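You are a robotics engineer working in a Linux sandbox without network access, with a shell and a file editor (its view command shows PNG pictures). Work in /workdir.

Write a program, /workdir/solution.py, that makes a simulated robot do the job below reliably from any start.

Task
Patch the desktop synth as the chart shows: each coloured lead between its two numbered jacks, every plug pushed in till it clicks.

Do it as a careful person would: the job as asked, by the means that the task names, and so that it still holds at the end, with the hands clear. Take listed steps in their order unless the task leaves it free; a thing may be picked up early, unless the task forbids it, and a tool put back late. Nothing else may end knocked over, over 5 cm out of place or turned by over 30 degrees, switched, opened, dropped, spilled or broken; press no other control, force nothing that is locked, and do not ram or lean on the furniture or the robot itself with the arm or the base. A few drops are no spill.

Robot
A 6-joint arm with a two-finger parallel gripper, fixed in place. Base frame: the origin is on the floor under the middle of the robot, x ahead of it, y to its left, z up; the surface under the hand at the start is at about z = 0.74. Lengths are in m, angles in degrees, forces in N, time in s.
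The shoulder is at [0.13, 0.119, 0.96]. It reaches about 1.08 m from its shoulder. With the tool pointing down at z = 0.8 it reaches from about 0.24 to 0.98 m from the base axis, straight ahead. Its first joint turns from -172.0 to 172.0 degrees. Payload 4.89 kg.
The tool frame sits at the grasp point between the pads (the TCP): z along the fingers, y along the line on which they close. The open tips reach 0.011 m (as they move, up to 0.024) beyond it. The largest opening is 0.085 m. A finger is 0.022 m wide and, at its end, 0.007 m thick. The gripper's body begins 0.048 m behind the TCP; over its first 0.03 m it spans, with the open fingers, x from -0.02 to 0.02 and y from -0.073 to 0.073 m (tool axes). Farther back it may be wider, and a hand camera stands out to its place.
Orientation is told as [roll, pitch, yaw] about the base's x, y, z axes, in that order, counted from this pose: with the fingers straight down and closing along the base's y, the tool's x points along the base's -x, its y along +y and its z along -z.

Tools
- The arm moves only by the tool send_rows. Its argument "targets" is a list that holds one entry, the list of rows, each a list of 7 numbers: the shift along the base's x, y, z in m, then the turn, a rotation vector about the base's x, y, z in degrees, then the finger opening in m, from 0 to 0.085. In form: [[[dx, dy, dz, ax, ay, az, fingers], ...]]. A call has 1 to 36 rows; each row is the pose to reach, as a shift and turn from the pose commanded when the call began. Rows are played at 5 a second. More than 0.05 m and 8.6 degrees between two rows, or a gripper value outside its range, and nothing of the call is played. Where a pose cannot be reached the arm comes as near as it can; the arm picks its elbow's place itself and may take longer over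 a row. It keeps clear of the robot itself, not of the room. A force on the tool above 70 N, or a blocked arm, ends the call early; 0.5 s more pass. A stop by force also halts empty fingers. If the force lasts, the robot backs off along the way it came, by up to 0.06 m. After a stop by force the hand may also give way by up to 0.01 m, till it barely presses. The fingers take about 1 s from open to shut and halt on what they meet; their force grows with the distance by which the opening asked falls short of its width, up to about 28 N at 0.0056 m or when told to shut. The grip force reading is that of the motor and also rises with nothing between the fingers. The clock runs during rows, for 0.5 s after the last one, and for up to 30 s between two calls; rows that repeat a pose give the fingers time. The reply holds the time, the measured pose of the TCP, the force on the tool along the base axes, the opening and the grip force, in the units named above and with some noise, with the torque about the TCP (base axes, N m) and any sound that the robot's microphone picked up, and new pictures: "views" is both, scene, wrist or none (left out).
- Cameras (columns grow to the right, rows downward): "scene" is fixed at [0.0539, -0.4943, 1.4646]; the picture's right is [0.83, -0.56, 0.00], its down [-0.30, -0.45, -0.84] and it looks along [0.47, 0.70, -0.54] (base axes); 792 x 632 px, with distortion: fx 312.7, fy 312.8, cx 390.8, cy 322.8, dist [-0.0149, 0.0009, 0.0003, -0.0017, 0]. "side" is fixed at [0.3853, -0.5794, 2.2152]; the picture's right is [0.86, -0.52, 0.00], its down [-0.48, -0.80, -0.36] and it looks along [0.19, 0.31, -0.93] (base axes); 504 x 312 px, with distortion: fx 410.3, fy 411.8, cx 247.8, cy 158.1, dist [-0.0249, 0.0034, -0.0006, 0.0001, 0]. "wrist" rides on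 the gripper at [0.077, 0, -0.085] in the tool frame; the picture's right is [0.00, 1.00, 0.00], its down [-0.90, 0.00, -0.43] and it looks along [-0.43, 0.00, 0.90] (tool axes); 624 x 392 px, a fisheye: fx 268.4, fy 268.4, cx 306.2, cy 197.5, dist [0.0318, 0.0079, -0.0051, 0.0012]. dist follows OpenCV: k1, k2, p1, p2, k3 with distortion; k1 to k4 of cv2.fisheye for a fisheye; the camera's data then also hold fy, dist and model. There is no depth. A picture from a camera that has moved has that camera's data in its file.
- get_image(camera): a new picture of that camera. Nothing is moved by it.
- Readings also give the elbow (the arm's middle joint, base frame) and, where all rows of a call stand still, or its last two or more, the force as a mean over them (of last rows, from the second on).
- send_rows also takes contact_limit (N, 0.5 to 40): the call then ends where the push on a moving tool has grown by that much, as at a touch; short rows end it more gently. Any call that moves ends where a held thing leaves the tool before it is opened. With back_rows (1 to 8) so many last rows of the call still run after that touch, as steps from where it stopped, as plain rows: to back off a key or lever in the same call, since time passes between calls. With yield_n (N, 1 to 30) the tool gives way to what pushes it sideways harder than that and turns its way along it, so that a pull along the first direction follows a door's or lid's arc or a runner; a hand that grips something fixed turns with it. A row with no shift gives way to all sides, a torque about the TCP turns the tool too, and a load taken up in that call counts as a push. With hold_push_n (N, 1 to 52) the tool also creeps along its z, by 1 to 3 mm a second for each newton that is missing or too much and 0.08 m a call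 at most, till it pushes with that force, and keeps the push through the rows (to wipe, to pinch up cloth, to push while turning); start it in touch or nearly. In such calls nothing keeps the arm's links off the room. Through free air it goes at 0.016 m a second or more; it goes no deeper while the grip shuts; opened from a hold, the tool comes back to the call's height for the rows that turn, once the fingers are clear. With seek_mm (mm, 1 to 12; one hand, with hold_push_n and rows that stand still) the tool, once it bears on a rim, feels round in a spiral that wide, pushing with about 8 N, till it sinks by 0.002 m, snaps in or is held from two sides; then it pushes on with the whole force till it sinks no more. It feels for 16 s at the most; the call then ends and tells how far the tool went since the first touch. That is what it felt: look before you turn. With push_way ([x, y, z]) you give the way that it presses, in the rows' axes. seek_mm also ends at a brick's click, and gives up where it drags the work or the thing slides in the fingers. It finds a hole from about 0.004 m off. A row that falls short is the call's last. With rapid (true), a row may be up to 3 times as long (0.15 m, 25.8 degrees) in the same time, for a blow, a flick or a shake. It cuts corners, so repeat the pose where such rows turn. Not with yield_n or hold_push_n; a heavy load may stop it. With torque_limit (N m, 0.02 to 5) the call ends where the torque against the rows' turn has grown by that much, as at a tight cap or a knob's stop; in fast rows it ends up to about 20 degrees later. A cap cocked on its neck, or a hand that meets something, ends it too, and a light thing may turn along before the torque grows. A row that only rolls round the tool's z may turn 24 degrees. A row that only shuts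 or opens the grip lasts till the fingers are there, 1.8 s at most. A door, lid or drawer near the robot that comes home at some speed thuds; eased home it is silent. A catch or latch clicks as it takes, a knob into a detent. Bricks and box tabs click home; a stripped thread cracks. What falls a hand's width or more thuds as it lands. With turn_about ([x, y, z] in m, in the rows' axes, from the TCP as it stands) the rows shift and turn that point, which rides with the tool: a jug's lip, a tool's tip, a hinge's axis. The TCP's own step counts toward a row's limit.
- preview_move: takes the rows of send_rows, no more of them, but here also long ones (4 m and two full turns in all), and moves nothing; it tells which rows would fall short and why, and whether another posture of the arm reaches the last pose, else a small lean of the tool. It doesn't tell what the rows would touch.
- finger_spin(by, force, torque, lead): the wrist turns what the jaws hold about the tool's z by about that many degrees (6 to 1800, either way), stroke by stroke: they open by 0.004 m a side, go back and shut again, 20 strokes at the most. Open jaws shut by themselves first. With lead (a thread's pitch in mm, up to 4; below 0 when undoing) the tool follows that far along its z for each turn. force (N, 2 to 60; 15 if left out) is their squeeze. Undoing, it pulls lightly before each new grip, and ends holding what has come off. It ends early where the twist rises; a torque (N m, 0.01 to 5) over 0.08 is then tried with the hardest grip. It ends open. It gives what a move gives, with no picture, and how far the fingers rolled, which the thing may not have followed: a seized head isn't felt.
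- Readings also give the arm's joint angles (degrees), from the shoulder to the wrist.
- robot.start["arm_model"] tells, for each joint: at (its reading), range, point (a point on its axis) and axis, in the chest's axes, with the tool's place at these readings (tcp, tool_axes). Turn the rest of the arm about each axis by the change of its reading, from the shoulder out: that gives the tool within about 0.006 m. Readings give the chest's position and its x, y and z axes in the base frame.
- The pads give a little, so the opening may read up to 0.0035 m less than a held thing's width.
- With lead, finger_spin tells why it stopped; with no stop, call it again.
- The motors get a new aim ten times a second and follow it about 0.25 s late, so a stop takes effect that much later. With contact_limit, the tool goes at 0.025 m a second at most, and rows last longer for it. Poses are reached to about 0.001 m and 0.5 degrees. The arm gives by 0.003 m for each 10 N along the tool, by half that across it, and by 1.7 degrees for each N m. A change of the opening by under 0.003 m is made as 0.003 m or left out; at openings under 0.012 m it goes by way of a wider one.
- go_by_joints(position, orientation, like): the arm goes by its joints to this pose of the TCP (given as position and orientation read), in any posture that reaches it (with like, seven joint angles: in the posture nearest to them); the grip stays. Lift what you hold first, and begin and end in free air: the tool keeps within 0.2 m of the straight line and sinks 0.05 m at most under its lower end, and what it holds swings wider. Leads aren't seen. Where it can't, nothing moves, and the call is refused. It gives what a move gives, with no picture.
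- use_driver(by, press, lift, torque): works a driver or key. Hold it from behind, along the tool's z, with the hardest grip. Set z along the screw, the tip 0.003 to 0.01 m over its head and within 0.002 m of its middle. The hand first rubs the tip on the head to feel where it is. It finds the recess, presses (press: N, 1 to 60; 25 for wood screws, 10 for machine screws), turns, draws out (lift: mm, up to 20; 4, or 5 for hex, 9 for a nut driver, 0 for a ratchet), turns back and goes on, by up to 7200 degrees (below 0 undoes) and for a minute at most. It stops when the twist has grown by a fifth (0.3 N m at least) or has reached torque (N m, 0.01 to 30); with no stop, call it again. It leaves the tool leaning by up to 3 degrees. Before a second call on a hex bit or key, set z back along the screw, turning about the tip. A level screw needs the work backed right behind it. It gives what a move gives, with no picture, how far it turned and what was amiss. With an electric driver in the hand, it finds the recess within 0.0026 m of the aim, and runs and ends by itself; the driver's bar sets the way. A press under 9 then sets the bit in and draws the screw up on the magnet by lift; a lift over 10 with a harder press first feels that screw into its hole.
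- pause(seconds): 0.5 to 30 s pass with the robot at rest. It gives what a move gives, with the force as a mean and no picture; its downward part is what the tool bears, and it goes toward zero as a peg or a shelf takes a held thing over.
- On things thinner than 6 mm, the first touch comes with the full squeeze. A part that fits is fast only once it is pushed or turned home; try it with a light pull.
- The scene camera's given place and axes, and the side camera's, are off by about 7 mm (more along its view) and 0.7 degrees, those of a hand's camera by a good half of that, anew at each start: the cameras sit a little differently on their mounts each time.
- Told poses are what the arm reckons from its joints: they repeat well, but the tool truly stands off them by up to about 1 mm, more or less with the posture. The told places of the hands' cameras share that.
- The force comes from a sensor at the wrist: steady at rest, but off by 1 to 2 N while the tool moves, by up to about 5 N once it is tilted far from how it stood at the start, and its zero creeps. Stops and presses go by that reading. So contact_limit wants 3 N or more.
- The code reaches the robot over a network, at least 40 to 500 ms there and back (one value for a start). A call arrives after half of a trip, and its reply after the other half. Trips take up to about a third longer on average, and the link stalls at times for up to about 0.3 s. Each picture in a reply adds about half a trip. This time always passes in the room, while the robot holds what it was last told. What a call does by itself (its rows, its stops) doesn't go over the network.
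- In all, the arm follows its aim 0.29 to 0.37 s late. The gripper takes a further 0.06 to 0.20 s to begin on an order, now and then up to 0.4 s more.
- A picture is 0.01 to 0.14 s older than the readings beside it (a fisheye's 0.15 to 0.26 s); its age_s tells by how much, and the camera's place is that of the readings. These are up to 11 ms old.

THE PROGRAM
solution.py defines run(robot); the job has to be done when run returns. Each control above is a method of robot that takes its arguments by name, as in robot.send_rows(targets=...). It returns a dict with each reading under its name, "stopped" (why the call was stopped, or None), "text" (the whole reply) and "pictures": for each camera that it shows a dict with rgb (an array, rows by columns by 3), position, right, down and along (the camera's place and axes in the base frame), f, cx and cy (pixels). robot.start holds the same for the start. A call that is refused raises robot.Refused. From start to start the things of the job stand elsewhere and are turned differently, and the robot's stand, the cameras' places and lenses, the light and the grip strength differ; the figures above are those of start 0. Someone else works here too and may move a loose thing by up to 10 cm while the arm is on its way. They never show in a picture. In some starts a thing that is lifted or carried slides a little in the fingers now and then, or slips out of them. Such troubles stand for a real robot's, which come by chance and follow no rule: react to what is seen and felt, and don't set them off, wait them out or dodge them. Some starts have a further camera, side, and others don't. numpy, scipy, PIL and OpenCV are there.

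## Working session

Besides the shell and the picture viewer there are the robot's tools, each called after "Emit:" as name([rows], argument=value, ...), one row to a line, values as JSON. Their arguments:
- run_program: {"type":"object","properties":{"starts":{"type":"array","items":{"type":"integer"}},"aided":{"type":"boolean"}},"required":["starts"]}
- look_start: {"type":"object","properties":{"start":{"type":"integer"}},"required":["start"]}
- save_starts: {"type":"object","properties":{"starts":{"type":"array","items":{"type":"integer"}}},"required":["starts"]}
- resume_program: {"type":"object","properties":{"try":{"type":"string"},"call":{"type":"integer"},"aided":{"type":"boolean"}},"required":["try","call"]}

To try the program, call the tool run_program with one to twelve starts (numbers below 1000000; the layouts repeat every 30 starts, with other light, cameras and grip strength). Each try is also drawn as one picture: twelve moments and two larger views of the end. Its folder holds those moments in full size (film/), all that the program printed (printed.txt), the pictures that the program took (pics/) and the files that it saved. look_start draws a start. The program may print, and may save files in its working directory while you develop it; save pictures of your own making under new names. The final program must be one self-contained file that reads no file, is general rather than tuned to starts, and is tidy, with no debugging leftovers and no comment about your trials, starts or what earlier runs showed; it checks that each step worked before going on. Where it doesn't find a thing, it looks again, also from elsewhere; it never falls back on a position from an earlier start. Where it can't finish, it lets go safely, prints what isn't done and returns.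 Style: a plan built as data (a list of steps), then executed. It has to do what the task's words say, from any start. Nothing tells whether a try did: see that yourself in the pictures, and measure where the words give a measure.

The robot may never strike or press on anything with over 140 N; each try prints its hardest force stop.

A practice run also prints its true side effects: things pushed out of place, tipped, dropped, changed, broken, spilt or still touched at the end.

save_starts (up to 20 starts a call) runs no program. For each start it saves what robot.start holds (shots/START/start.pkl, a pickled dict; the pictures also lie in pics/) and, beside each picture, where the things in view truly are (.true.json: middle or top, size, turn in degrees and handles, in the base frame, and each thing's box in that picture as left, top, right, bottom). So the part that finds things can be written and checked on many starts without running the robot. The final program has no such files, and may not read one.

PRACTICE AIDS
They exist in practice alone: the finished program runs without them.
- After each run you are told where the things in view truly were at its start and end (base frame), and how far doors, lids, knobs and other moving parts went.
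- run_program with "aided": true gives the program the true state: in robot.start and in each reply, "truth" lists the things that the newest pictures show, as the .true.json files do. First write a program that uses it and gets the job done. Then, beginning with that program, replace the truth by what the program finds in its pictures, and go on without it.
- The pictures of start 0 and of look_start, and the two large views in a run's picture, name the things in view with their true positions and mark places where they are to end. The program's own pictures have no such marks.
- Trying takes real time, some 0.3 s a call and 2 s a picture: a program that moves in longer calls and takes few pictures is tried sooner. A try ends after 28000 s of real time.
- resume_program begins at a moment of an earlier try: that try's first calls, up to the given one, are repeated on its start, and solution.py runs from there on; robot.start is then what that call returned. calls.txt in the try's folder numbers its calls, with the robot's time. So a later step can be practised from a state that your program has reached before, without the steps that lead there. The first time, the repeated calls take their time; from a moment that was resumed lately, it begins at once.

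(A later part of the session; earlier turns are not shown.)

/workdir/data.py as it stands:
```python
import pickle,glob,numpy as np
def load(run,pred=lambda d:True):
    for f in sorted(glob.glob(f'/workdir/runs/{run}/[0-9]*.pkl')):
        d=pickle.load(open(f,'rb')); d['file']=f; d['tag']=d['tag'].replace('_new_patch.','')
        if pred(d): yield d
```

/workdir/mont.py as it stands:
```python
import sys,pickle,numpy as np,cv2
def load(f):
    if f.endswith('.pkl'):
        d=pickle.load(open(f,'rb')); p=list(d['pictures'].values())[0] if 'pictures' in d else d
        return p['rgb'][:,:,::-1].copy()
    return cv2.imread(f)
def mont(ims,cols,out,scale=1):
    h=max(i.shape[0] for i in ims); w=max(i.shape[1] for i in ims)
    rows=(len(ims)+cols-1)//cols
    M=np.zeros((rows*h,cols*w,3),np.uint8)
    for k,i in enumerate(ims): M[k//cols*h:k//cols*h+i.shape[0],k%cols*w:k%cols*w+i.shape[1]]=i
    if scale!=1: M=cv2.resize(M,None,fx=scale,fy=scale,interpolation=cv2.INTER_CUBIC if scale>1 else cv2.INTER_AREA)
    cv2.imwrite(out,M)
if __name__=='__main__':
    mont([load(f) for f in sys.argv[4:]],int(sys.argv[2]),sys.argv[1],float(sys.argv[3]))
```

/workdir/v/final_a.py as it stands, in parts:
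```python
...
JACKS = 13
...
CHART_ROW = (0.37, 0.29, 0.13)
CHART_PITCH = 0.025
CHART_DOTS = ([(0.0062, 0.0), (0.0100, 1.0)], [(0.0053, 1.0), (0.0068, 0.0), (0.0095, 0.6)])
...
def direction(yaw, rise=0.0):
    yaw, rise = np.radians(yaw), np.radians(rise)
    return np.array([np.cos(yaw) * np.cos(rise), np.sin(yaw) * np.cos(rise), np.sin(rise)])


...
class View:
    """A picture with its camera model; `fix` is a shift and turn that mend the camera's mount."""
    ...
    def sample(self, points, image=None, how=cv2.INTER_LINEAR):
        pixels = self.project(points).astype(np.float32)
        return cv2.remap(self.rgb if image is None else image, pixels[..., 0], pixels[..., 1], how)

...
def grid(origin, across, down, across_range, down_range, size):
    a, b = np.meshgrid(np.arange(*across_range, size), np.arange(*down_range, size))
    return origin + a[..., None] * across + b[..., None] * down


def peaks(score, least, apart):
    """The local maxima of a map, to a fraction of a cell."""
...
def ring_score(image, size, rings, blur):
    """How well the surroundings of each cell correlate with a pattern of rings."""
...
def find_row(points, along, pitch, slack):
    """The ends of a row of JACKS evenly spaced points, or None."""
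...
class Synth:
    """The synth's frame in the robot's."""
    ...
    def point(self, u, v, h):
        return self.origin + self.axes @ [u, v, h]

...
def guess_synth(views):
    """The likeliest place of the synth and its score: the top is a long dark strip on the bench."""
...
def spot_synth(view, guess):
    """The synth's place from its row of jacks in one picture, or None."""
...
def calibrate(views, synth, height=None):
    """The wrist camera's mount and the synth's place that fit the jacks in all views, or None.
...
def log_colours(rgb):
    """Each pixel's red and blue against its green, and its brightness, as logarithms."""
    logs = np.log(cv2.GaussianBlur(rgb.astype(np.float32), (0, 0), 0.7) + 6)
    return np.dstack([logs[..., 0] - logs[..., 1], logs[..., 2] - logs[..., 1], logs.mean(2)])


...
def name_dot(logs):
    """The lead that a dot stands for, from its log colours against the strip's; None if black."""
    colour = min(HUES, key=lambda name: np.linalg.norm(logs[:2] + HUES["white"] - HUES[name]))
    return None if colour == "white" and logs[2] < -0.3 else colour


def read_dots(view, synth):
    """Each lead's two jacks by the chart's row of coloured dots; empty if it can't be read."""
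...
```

View /workdir/v/a.png

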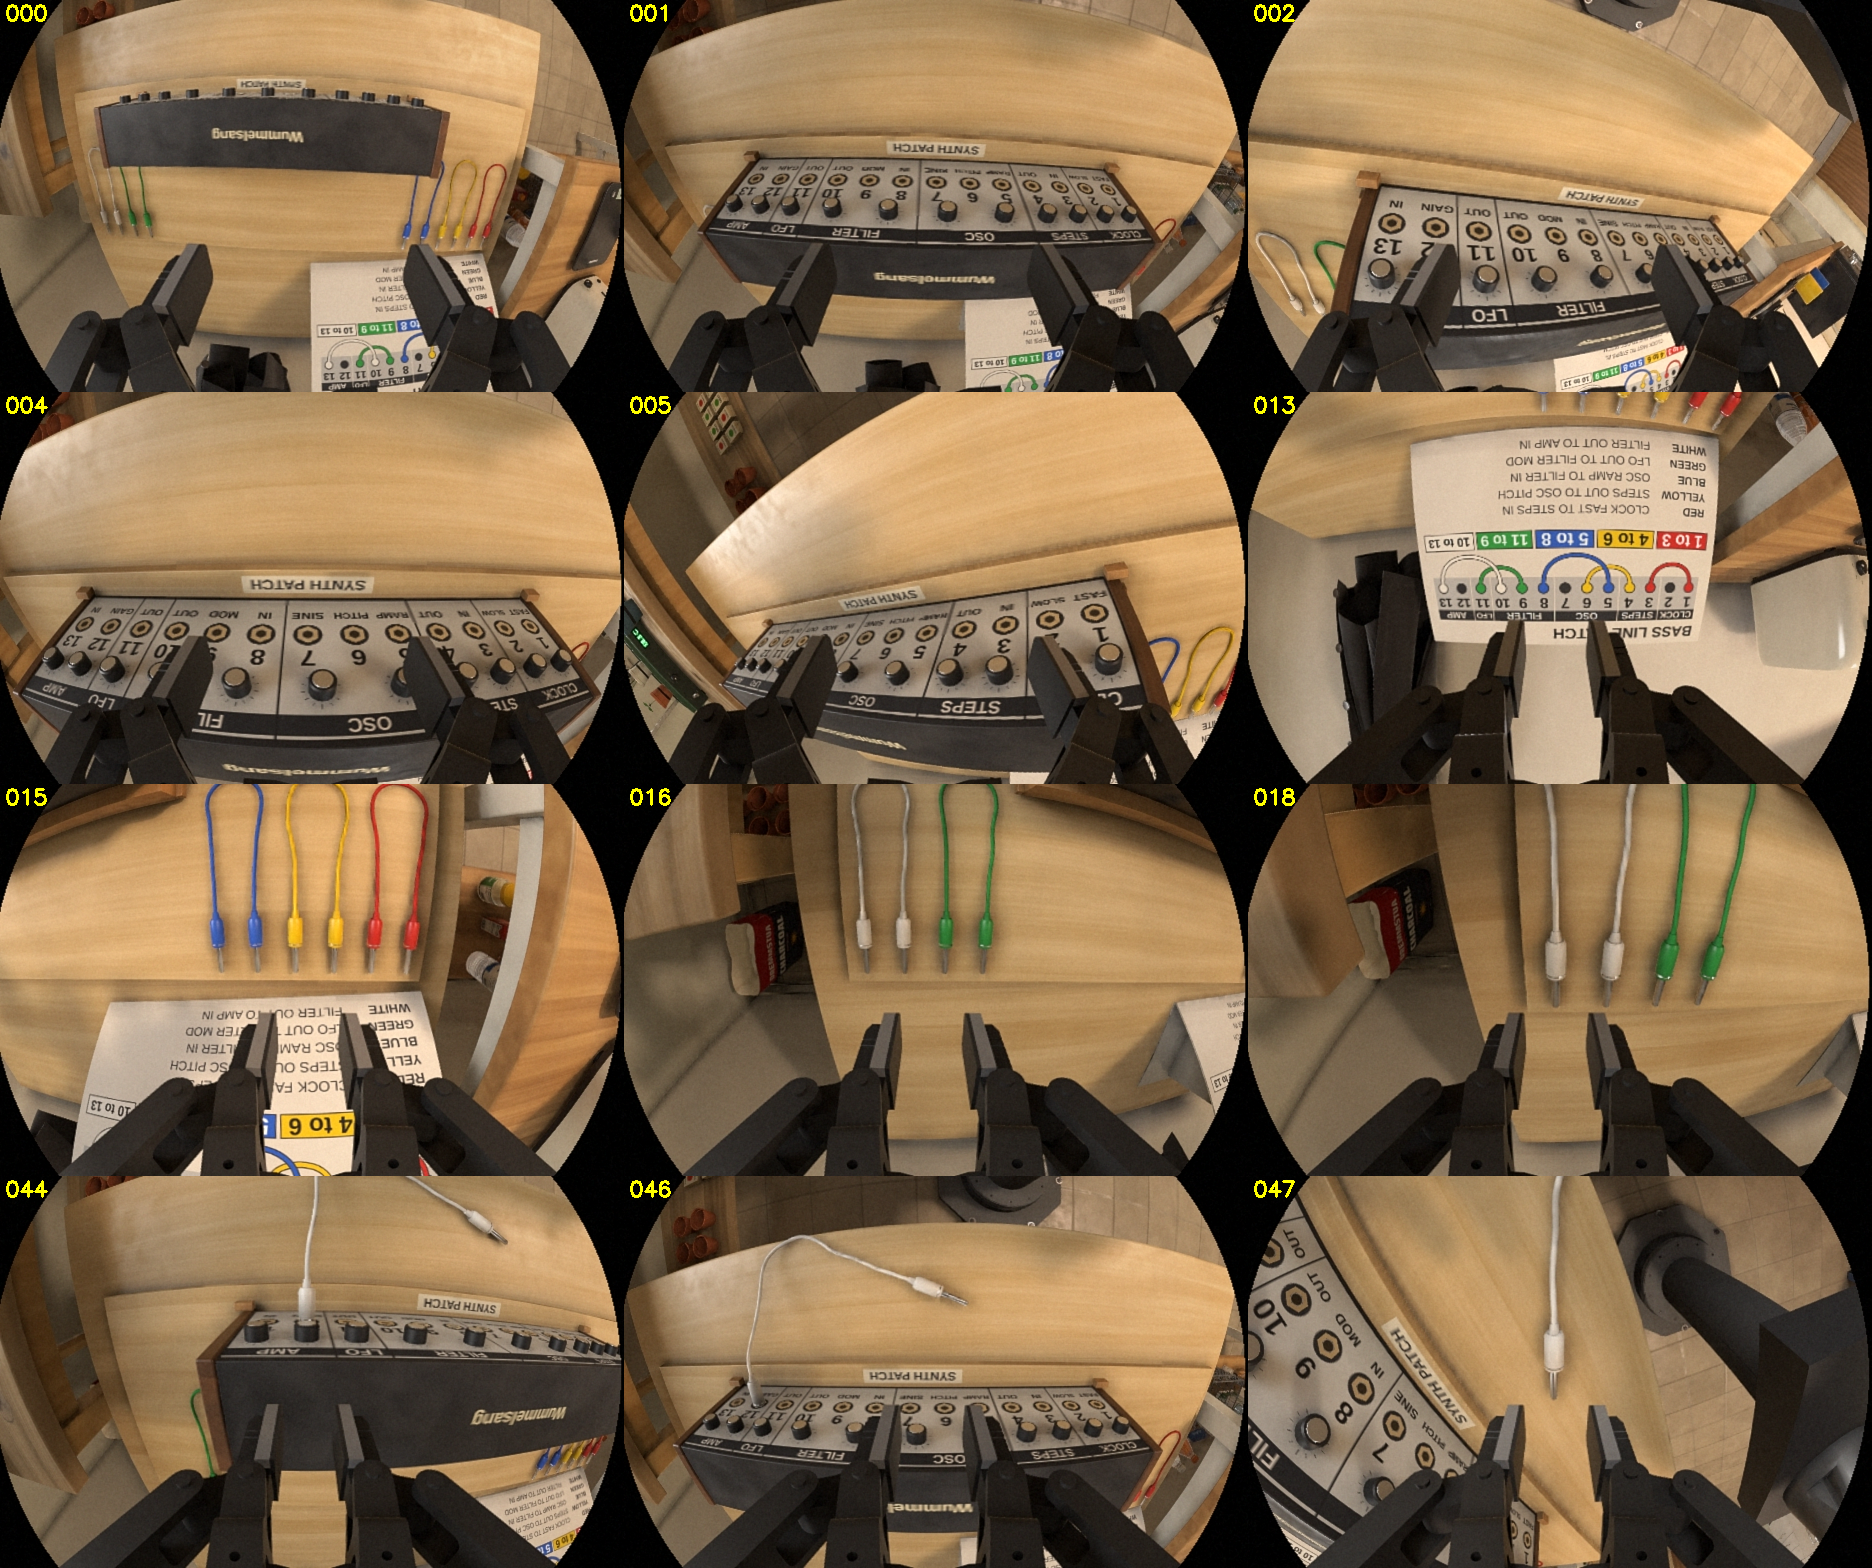

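View /workdir/runs/017_start72/film.png

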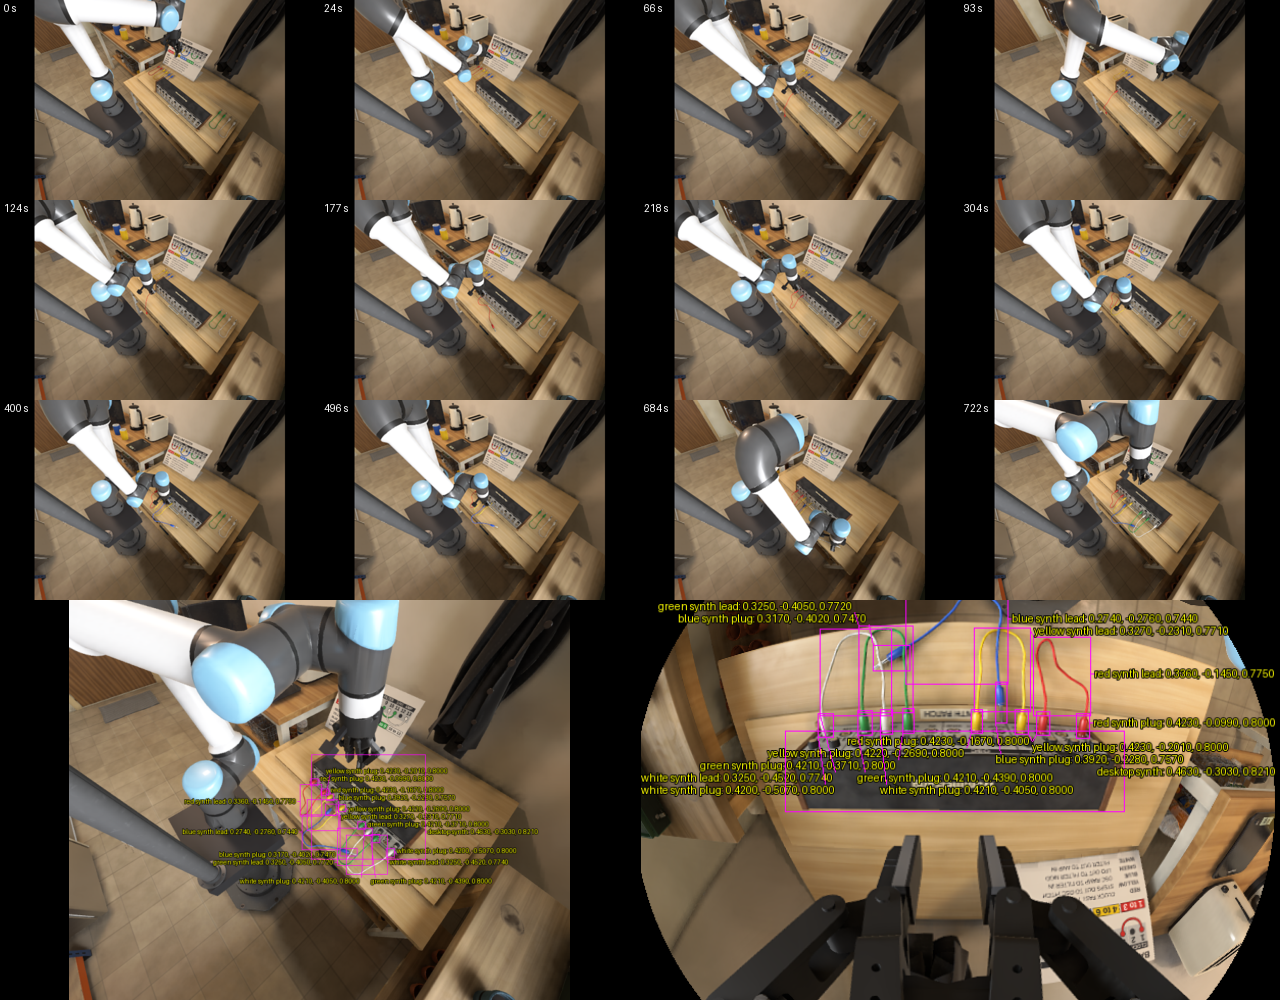

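```bash
cd /workdir && cat > pm.py <<'E'
import cv2,glob,numpy as np,sys
from mont import mont
run,a,b=sys.argv[1],int(sys.argv[2]),int(sys.argv[3]); sc=float(sys.argv[4]) if len(sys.argv)>4 else 0.75
fs=[f for f in sorted(glob.glob(f'runs/{run}/pics/*_wrist.png')) if a<=int(f[-13:-10])<=b]
ims=[cv2.putText(cv2.imread(f),f[-13:-10],(5,24),0,0.9,(0,255,255),2) for f in fs]
print([f[-13:-10] for f in fs]); mont(ims,4 if sc<=0.75 else 3,'v/a.png',sc)
E
python3 pm.py 017_start72 13 130
```

```text
['013', '015', '016', '042', '043', '045', '046', '047', '049', '050', '052', '053', '055', '056', '058', '084', '095', '096', '097', '114', '125', '126', '127']
```

```bash
cd /workdir && python3 pm.py 017_start72 95 215; sed -n 125,190p runs/017_start72/calls.txt | awk '{printf "%s:%s ",$1,$2}'
```

```text
['095', '096', '097', '114', '125', '126', '127', '149', '150', '151', '167', '168', '169', '199', '205', '212']
125:298.8 126:302.5 127:304.4 128:308.1 129:311.3 130:312.2 131:313.9 132:315.3 133:317.4 134:320.4 135:322.9 136:324.3 137:326.8 138:329.2 139:330.1 140:332.0 141:333.1 142:337.5 143:342.2 144:343.9 145:346.3 146:350.4 147:353.2 148:355.1 149:357.9 150:358.8 151:376.3 152:377.6 153:379.2 154:381.5 155:382.4 156:400.0 157:403.7 158:404.6 159:406.4 160:407.8 161:409.9 162:412.0 163:414.5 164:416.2 165:418.2 166:419.5 167:421.6 168:423.8 169:426.3 170:428.1 171:429.8 172:431.2 173:433.3 174:435.4 175:437.9 176:439.6 177:441.4 178:442.7 179:444.8 180:446.9 181:449.4 182:451.1 183:452.8 184:454.2 185:456.3 186:458.4 187:461.0 188:462.7 189:464.4 190:465.8 
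```

View /workdir/v/a.png

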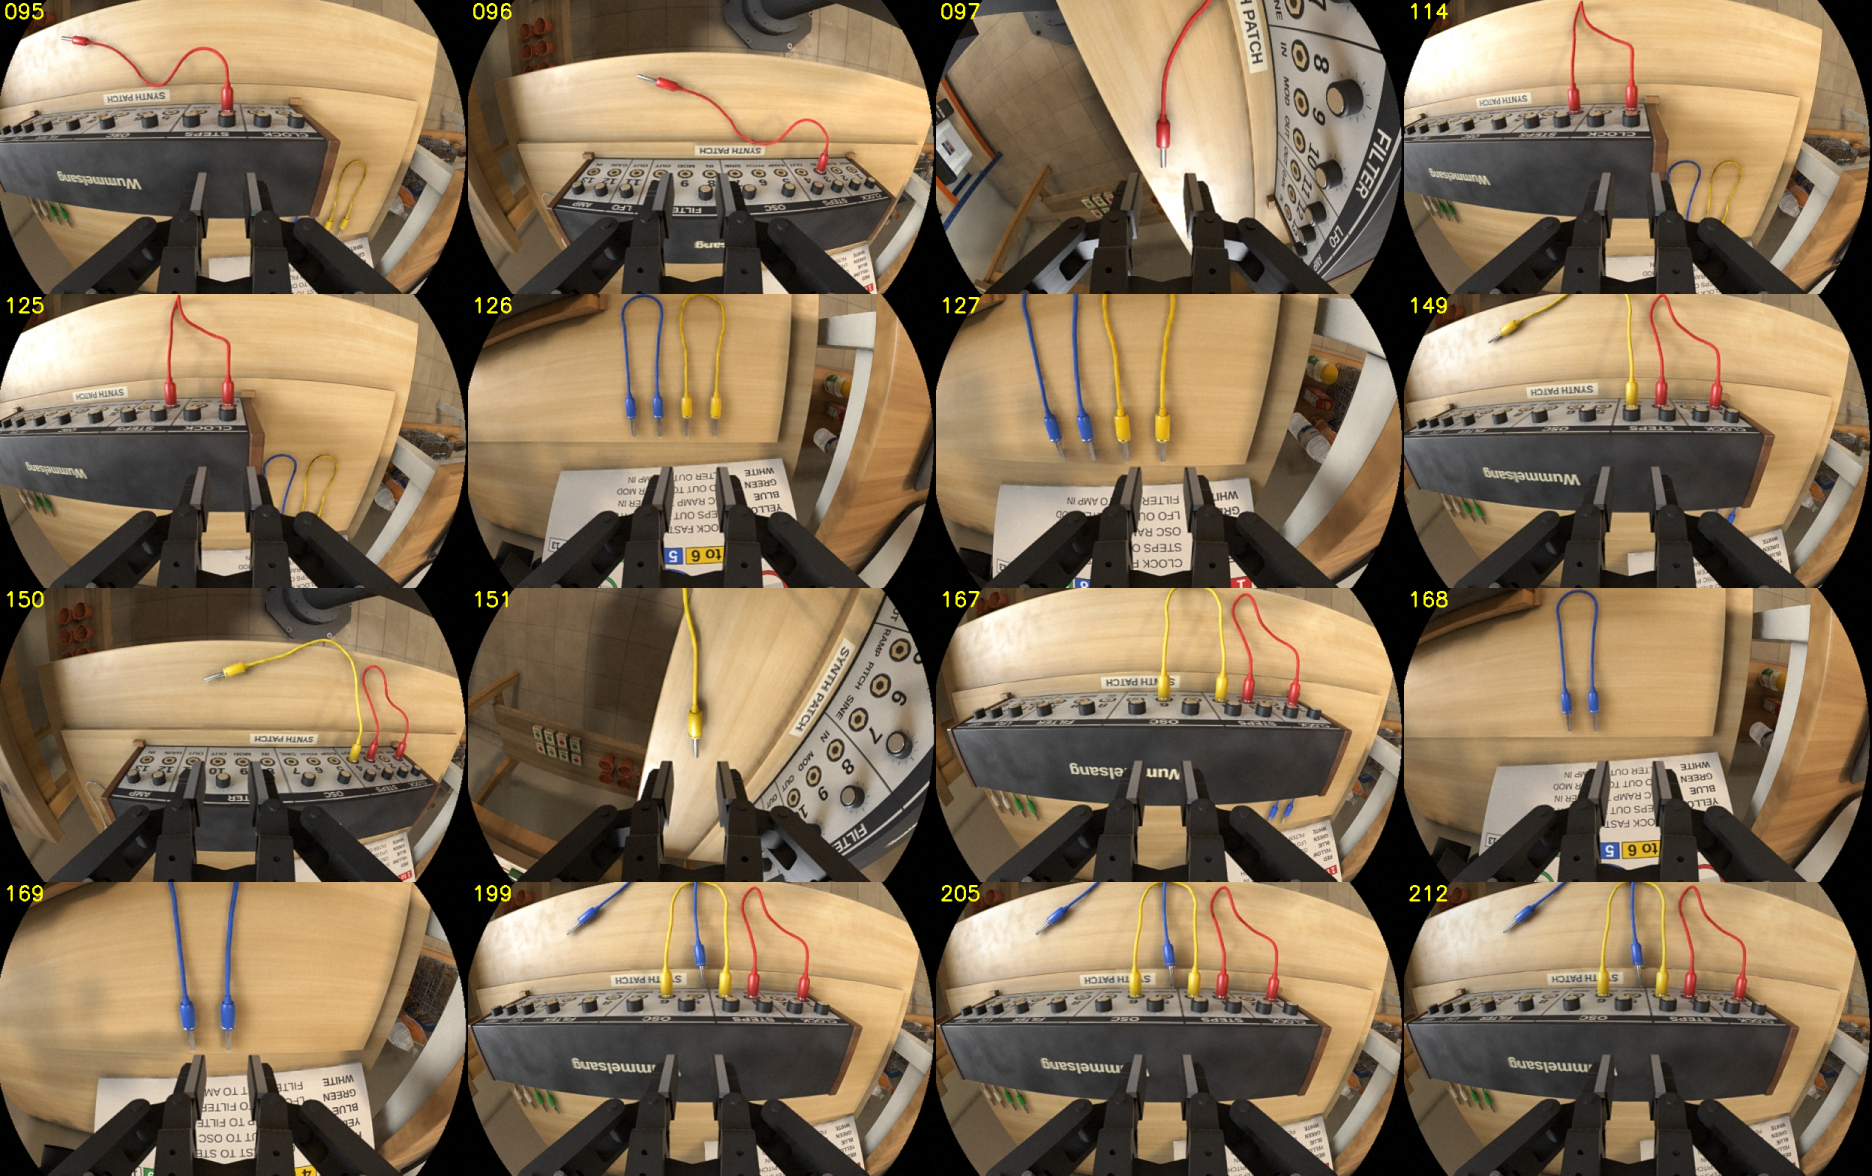

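```bash
cd /workdir && cat summ.py | head -60; cat lg; python3 summ.py 015 | cut -c1-330 | head -80
```

```text
import sys,glob,re,numpy as np
for d in sorted(glob.glob(f'/workdir/runs/{sys.argv[1]}_*')):
    L=open(d+'/log.txt').read().split('\n'); step=''; ev=[]; holes=[]; gaps=[]; takes=[]
    for l in L:
        if l.startswith('====='): step=l[6:]
        elif 'SETBACK' in l: ev.append(f'[{step}] {l[11:]}')
        elif 'FAULT' in l: ev.append(f'[{step}] FAULT')
        elif 'Traceback' in l: ev.append('TRACEBACK')
        elif l.startswith('   hole'): holes.append([float(x) for x in re.findall(r'-?\d+\.\d*',l)[:4]])
        elif l.startswith('   gap'): gaps.append([float(x) for x in l.split()[2:4]])
        elif l.startswith('   take'): takes.append(float(re.search(r' m(\S+)',l)[1]))
        elif re.match(r'\d+ t=',l):
            n=l.split()[0]; tag=l.split()[2]
            if 'seek' in l: ev.append(f'[{step}] seek@{n}')
            elif 'STOP' in l and not tag.endswith('touch_down'): ev.append(f'[{step}] stop {tag}@{n}')
            if 'SHORT' in l: ev.append(f'[{step}] SHORT {tag}@{n}')
            if tag.endswith('regrip.grip'): ev.append(f'[{step}] regrip@{n}')
            m=re.search(r'HEARD (.*?)( \w+ off| PIC|$)',l)
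            if m and m[1].strip()!='snap': ev.append(f'[{step}] heard {m[1].strip()}@{n}')
    h=np.array(holes); g=np.array(gaps)
    print(d.split('/')[-1], [l for l in L if l.startswith('END')], 'searches', sum(' pick.search' in l for l in L), 'finds', sum('find_synth' in l for l in L), 'min take', min(takes,default=0))
    if len(h): print('    hole v', h[:,1].min(), h[:,1].max(), 'h', h[:,2].min(), h[:,2].max(), 'above', h[:,3].min(), h[:,3].max(), ' gap', g[:,0].min(), g[:,0].max(), 'match', g[:,1].min())
    if ev: print('    '+'; '.join(ev))
    p=open(d+'/printed.txt').read().strip()
    if 'Not done' in p: print('    PRINTED', p)
#!/bin/bash
# lg run from to (call numbers)
awk -v a=$2 -v b=$3 '/^[0-9]+ t=/{n=$1} n>=a && n<=b' runs/$1/log.txt | sed 's/STOP.*by as much a*/STOP/; s/ t=[0-9.]*//; s/ T \[[^]]*\]//; s/  */ /g; s/\[ /[/g' | cut -c1-${4:-230}
015_start30 ['END 10 t 665.7 cpu 20'] searches 11 finds 11 min take 0.86
    hole v -0.7 -0.1 h -3.9 0.4 above 0.0 0.3  gap -11.2 13.0 match 0.85
    [insert red 1] stop insert.push_home@45; [confirm red 1] regrip@52; [confirm red 1] regrip@63; [insert yellow 6] stop insert.find_hole@101; [insert yellow 6] seek@103; [insert blue 5] stop insert.find_hole@124; [insert blue 5] seek@126; [insert blue 5] stop insert.push_home@127; [confirm blue 5] regrip@134; [confirm blue 5] 
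015_start31 ['END 10 t 588.8 cpu 16'] searches 11 finds 9 min take 0.91
    hole v -0.4 0.3 h -3.6 0.6 above -0.3 0.3  gap -1.9 8.0 match 0.91
    [insert blue 5] stop insert.find_hole@100; [insert blue 5] seek@102; [insert blue 5] stop insert.push_home@103; [confirm blue 5] regrip@110
015_start32 ['END 10 t 467.4 cpu 15'] searches 11 finds 9 min take 0.83
    hole v -0.2 0.5 h -0.7 0.2 above -0.1 0.4  gap -11.6 0.1 match 0.84
015_start35 ['END 10 t 531.3 cpu 16'] searches 11 finds 9 min take 0.9
    hole v -0.8 -0.1 h -0.3 0.5 above -0.1 0.7  gap -1.4 6.9 match 0.9
    [insert white 10] stop insert.find_hole@175; [insert white 10] seek@177; [insert white 10] stop insert.push_home@178; [confirm white 10] regrip@185
015_start39 ['END 10 t 481.2 cpu 16'] searches 11 finds 9 min take 0.89
    hole v -0.3 0.2 h -0.4 0.8 above -0.1 1.0  gap -1.4 0.4 match 0.9
    [insert red 1] stop insert.push_home@27; [insert green 11] stop insert.find_hole@154; [insert green 11] seek@156; [insert white 13] stop insert.find_hole@193; [insert white 13] seek@195
015_start41 ['END 10 t 564.9 cpu 16'] searches 11 finds 9 min take 0.91
    hole v -1.1 -0.2 h -0.9 0.4 above -0.0 0.4  gap -2.4 0.1 match 0.92
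015_start42 ['END 10 t 516.3 cpu 16'] searches 11 finds 9 min take 0.87
    hole v -0.7 -0.2 h -0.2 0.7 above -0.0 0.3  gap -10.7 0.5 match 0.86
015_start46 ['END 10 t 479.8 cpu 17'] searches 11 finds 9 min take 0.9
    hole v -1.0 -0.6 h -0.5 0.7 above -0.2 1.0  gap -2.8 -0.2 match 0.88
    [insert yellow 6] stop insert.find_hole@63; [insert yellow 6] seek@65; [insert blue 8] stop insert.find_hole@119; [insert blue 8] seek@121
015_start49 ['END 10 t 511.9 cpu 17'] searches 11 finds 9 min take 0.88
    hole v -0.9 -0.3 h -1.4 0.6 above -0.1 0.3  gap -7.6 10.2 match 0.88
    [insert red 3] stop insert.find_hole@26; [insert red 3] seek@28; [insert red 1] stop insert.find_hole@44; [insert red 1] seek@46; [insert red 1] stop insert.push_home@47; [confirm red 1] regrip@54; [confirm red 1] stop confirm.push_home@56; [confirm red 1] regrip@63; [insert yellow 6] stop insert.find_hole@101; [insert yello
015_start52 ['END 10 t 489.9 cpu 16'] searches 11 finds 9 min take 0.85
    hole v -1.1 -0.6 h -0.8 0.5 above -0.0 0.2  gap -11.3 -0.0 match 0.87
015_start53 ['END 10 t 488.2 cpu 17'] searches 11 finds 9 min take 0.86
    hole v -1.1 -0.7 h -1.5 0.5 above -0.2 0.3  gap -3.5 5.6 match 0.9
    [insert red 3] stop insert.push_home@43; [confirm red 3] regrip@50; [insert green 9] stop insert.find_hole@147; [insert green 9] seek@149
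015_start58 ['END 10 t 487.5 cpu 17'] searches 11 finds 9 min take 0.92
    hole v -1.5 -0.4 h -1.3 0.6 above -0.1 0.8  gap -1.5 1.0 match 0.91
    [insert red 3] stop insert.find_hole@26; [insert red 3] seek@28; [insert blue 5] stop insert.find_hole@102; [insert blue 5] seek@104; [insert white 10] stop insert.find_hole@179; [insert white 10] seek@181
```

```bash
cd /workdir && python3 pm.py 017_start80 71 100 0.75; ls runs/017_start80/pics | grep wrist.png | cut -c1-3 | tr '\n' ' '; ls runs/017_start80/film; tail -3 runs/017_start80/calls.txt
```

```text
['071', '073', '074', '075', '076', '078', '079', '080', '082', '083', '084', '086', '087', '088', '089', '091', '096', '098', '099']
000 001 002 004 005 013 015 016 018 044 046 047 071 073 074 075 076 078 079 080 082 083 084 086 087 088 089 091 096 098 099 105 106 107 113 114 115 121 122 123 129 130 131 137 138 139 145 146 147 153 154 155 185 186 187 188 189 191 192 193 194 195 196 198 199 200 201 202 203 204 206 207 208 209 210 211 212 214 215 216 217 218 219 220 221 223 224 225 226 227 228 229 230 232 233 234 235 236 237 238 239 240 242 243 244 245 246 247 248 249 250 252 253 254 255 256 257 258 259 260 262 263 264 265 266 267 268 269 270 271 273 274 275 276 277 278 279 280 281 316 317 318 319 320 356 357 393 394 395 396 397 398 399 400 401 425 426 427 428 429 430 431 432 434 435 436 437 438 439 440 441 442 443 444 445 446 447 448 449 450 452 453 454 455 456 457 458 459 460 461 462 463 464 465 466 467 468 469 471 472 473 474 475 476 477 478 479 480 481 482 483 484 485 486 487 488 489 491 492 493 494 495 496 497 498 499 500 501 502 503 504 505 506 507 508 509 510 512 513 514 515 516 517 518 519 520 521 522 523 524 525 526 527 528 529 530 531 532 534 535 536 537 538 539 540 541 542 543 544 545 546 547 548 549 550 551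 552 553 554 556 557 558 559 560 561 562 563 564 565 566 588 594 600 606 612 618 624 631 637 643 00_0s.png
01_55s.png
02_95s.png
03_164s.png
04_261s.png
05_427s.png
06_598s.png
07_837s.png
08_1047s.png
09_1299s.png
10_1522s.png
11_1825s.png
583 1820.8 s send_rows
584 1822.4 s send_rows
585 1825.3 s send_rows
```

View /workdir/v/a.png

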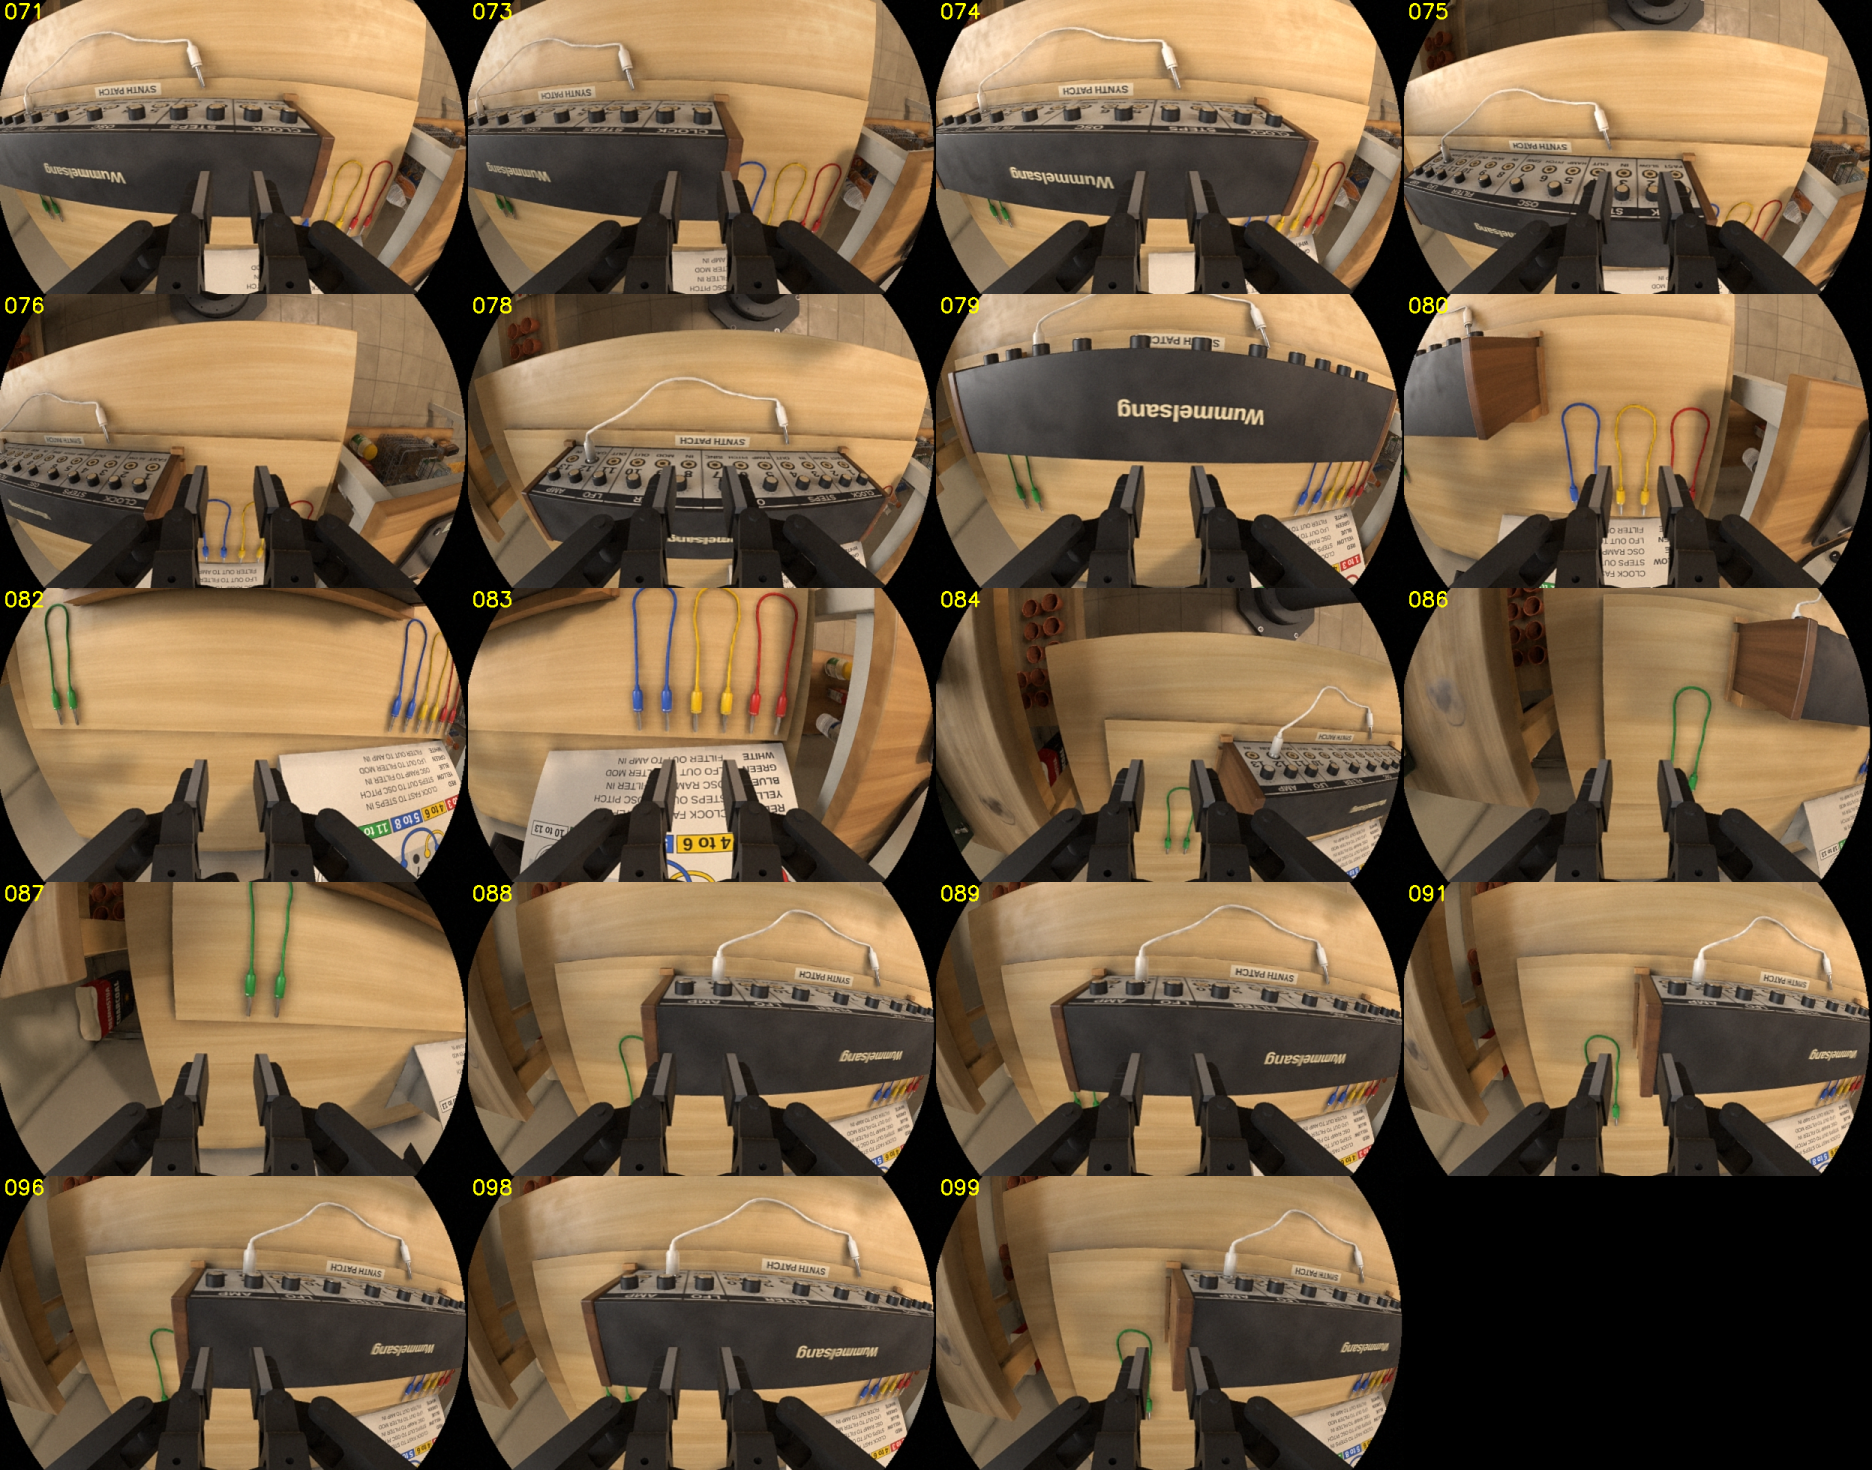

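```bash
cd /workdir && cat lib.py | head -30; cat t_chart2.py | head -40; cat > off.py <<'E'
import json,glob,cv2,numpy as np,pickle,os
from lib import *
def pic(f):
    d=json.load(open(f[:-4]+'.json')); d['rgb']=cv2.imread(f)[:,:,::-1].copy(); return d
def setup(run):
    c=f'runs/{run}/setup.pk'
    fs=sorted(glob.glob(f'runs/{run}/pics/*_wrist.png'))
    if os.path.exists(c): fix,o,y=pickle.load(open(c,'rb')); return fix,Synth(o,y),fs
    guess,score=guess_synth([View(pic(f)) for f in glob.glob(f'runs/{run}/pics/000_*.png')])
    views=[View(pic(f)) for f in fs[1:5]]
    s=spot_synth(views[0],guess); fix,s=calibrate(views,s,0.8)
    pickle.dump((fix,s.origin,s.yaw),open(c,'wb')); return fix,s,fs
E
cat > t_chart3.py <<'E'
from off import *
fix,synth,fs=setup('017_start80'); view=View(pic(fs[5]),fix); size=0.001
print(read_dots(view,synth))
for yaw in synth.yaw + np.array(sorted(range(-24, 25, 2), key=abs))[:3]:
    sheet = view.sample(grid(synth.point(*CHART_ROW), direction(yaw - 90), direction(yaw, 75),(-0.3, 0.3), (-0.1, 0.1), size))
    score = np.max([ring_score(np.float32(layer), size, rings, size) for layer in cv2.split(sheet) for rings in CHART_DOTS], axis=0)
    p=peaks(score, 0.55, 11); ends = find_row(p, np.array([1, 0]), CHART_PITCH / size, 0.35); print(yaw-synth.yaw,ends)
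    if ends is not None: break
im=cv2.resize(sheet[:,:,::-1],None,fx=3,fy=3,interpolation=cv2.INTER_CUBIC)
for q in p: cv2.circle(im,tuple((q*3+1).astype(int)),3,(255,0,255),-1)
for q in np.linspace(*ends,13): cv2.circle(im,tuple((q*3+1).astype(int)),12,(0,255,0),1)
cv2.imwrite('v/a.png',im)
E
python3 t_chart3.py
```

```text
import glob
for _f in sorted(glob.glob('/workdir/src/[1-5]_*.py')): exec(compile(open(_f).read(),_f,'exec'))
np.set_printoptions(suppress=True,linewidth=200)
def true_plugs(d,colour):
    out={}
    for t in d.get('truth') or []:
        if t['name']==colour+' synth plug':
            rise=t['tilt']-90; p=out[tuple(t['centre'])]=Plug(np.array(t['centre'])-(COLLAR-0.003)*direction(t['yaw']+90,rise),t['yaw']+90); p.rise=rise; p.centre=np.array(t['centre'])
    return list(out.values())
RUNS=['011_start%d'%i for i in (0,1,2,3,5,9,11,16)]
from lib import *
from data import load
from mont import mont
ims=[]
for run in RUNS[5:7]:
    d=next(load(run,lambda d:'chart' in d['tag'])); synth=Synth(*d['synth']); view=View(d['pictures']['wrist'],d['fix'])
    yaw=synth.yaw; size=0.001
    sheet = view.sample(grid(synth.point(*CHART_ROW), direction(yaw - 90), direction(yaw, 75),(-0.3, 0.3), (-0.1, 0.1), size))
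    score = np.max([ring_score(np.float32(layer), size, r, size) for layer in cv2.split(sheet) for r in CHART_DOTS], axis=0)
    im=sheet[:,:,::-1].copy()
    for p in peaks(score,0.4,11): cv2.circle(im,p.round().astype(int),1,(255,0,255) if score[int(p[1]+.5),int(p[0]+.5)]>0.55 else (255,255,0),-1)
    ims+=[im[40:170,60:500]]
mont(ims,2,'v/a.png',2)
{'white': [2, 12], 'red': [3, 5], 'yellow': [6, 8], 'blue': [7, 10], 'green': [11, 13]}
0.0 (array([100.83865654, 106.27344344]), array([393.95603273, 111.65465076]))
```

View /workdir/v/a.png

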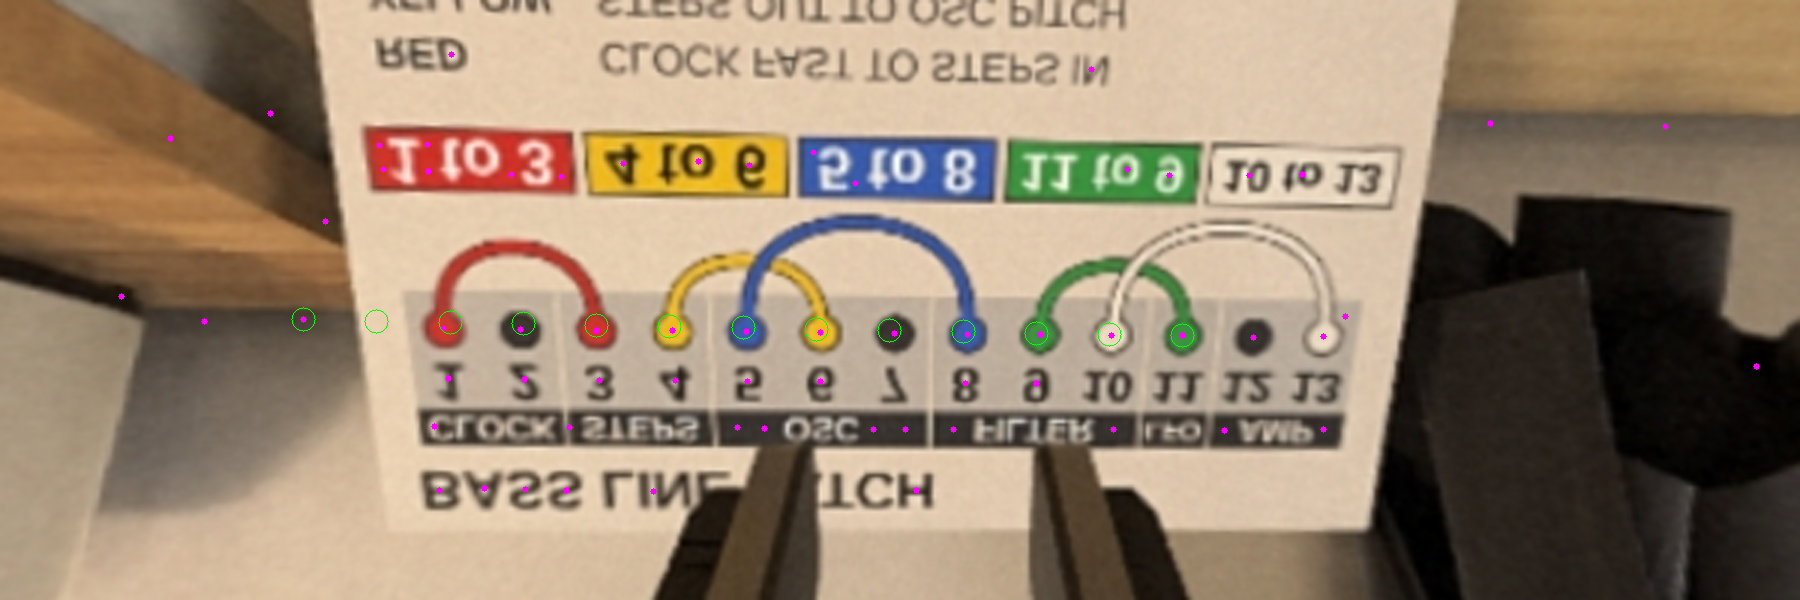

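```bash
cd /workdir && cat > t_chart4.py <<'E'
from off import *
from data import load
import time
def row_score(points, along, pitch, slack):
    best, ends = 0, None
    share = np.linspace(0, 1, JACKS)[:, None]
    for first in points:
        length = np.linalg.norm(points - first, axis=1)
        fits = np.abs(length / (JACKS - 1) / pitch - 1) < slack
        for last in points[fits & ((points - first) @ along > 0.96 * length)]:
            row = first + share * (last - first)
            miss = np.linalg.norm(row[:, None] - points, axis=2).min(1) / pitch
            score = np.clip(1 - (miss / 0.15) ** 2, 0, 1).sum()
            if score > best: best, ends = score, (first, last)
    return best,ends
TRUE={'red':[1,3],'yellow':[4,6],'blue':[5,8],'green':[9,11],'white':[10,13]}
def test(name,view,synth):
    size=0.001; res=[]
    for yaw in synth.yaw + np.arange(-24, 25, 3):
        sheet = view.sample(grid(synth.point(*CHART_ROW), direction(yaw - 90), direction(yaw, 75),(-0.3, 0.3), (-0.1, 0.1), size))
        score = np.max([ring_score(np.float32(layer), size, rings, size) for layer in cv2.split(sheet) for rings in CHART_DOTS], axis=0)
        s,ends=row_score(peaks(score, 0.55, 11), np.array([1, 0]), CHART_PITCH / size, 0.35)
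        if ends is None: continue
        column, row = np.linspace(*ends, 2 * JACKS - 1).round().astype(int).T
        logs = cv2.blur(log_colours(sheet), (3, 3))[row, column]; chart={}
        for jack, dot in enumerate(logs[::2] - np.median(logs[1::2], axis=0), 1): chart.setdefault(name_dot(dot), []).append(jack)
        chart.pop(None,None)
        res.append((round(s,2),round(yaw-synth.yaw),chart==TRUE, len(chart)==5 and all(len(j)==2 for j in chart.values()), score[row[::2],column[::2]].min().round(2)))
    b=max(res); w=max([r for r in res if not r[2]],default=None)
    print(name,'best',b[:3],b[4],'| best wrong',w and w[0],w and w[3],w and w[4],flush=True)
if __name__=='__main__':
    for run in sorted(glob.glob('runs/017_*')):
        run=run[5:]; fix,synth,fs=setup(run); test(run,View(pic(fs[5]),fix),synth)
    for run in sorted(glob.glob('runs/01[3-6]_*')):
        for d in load(run[5:],lambda d:'chart' in d['tag']):
            test(run[5:],View(d['pictures']['wrist'],d['fix']),Synth(*d['synth'])); break
E
time python3 t_chart4.py
```

```text
017_start64 best (np.float64(12.94), 0, True) 0.86 | best wrong 7.06 False 0.17
017_start66 best (np.float64(12.97), -6, True) 0.81 | best wrong 6.94 False 0.04
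017_start67 best (np.float64(12.94), -3, True) 0.83 | best wrong 7.67 False 0.03
017_start68 best (np.float64(12.57), -3, True) 0.78 | best wrong 7.14 False 0.13
017_start70 best (np.float64(12.99), 0, True) 0.81 | best wrong 7.01 False 0.21
017_start72 best (np.float64(12.21), 6, True) 0.81 | best wrong 7.14 False 0.07
017_start73 best (np.float64(12.98), 0, True) 0.84 | best wrong 9.98 True 0.04
017_start74 best (np.float64(12.89), 0, True) 0.8 | best wrong 6.92 False 0.1
017_start75 best (np.float64(12.96), 3, True) 0.84 | best wrong 7.08 False 0.12
017_start78 best (np.float64(12.99), 0, True) 0.79 | best wrong 8.23 False 0.23
017_start80 best (np.float64(12.93), 3, True) 0.81 | best wrong 9.55 True 0.16
017_start81 best (np.float64(12.98), 0, True) 0.87 | best wrong 6.85 False 0.01
015_start30 best (np.float64(12.98), 0, True) 0.85 | best wrong 7.61 False 0.07
015_start31 best (np.float64(12.43), 0, True) 0.76 | best wrong 7.13 False 0.09
015_start32 best (np.float64(11.85), 0, True) 0.46 | best wrong 9.58 False 0.13
015_start35 best (np.float64(12.99), 0, True) 0.82 | best wrong 7.08 False 0.1
015_start39 best (np.float64(12.83), -3, True) 0.73 | best wrong 7.13 False 0.07
015_start41 best (np.float64(12.02), 0, True) 0.64 | best wrong 6.99 False 0.16
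015_start42 best (np.float64(12.2), 6, True) 0.76 | best wrong 8.27 False 0.17
015_start46 best (np.float64(12.95), -6, True) 0.79 | best wrong 6.99 False 0.02
015_start49 best (np.float64(12.18), -3, True) 0.79 | best wrong 8.14 False 0.05
015_start52 best (np.float64(12.63), 0, True) 0.81 | best wrong 7.77 False 0.08
015_start53 best (np.float64(12.76), 0, True) 0.77 | best wrong 6.99 False 0.05
015_start58 best (np.float64(12.41), 3, True) 0.82 | best wrong 7.76 False 0.09
016_start33 best (np.float64(11.84), 0, True) 0.74 | best wrong 7.28 False 0.14
016_start34 best (np.float64(12.96), 0, True) 0.87 | best wrong 8.36 False 0.22
016_start36 best (np.float64(12.98), -6, True) 0.83 | best wrong 6.95 False 0.04
016_start37 best (np.float64(12.96), -3, True) 0.76 | best wrong 6.85 False 0.05
016_start38 best (np.float64(12.48), -3, True) 0.79 | best wrong 7.55 False 0.12
016_start40 best (np.float64(12.98), 0, True) 0.86 | best wrong 7.05 False 0.09
016_start44 best (np.float64(12.97), 0, True) 0.84 | best wrong 7.03 False 0.08
016_start45 best (np.float64(12.97), 3, True) 0.84 | best wrong 10.3 False 0.14
real	1m21.955s
user	1m20.556s
sys	0m0.735s
```

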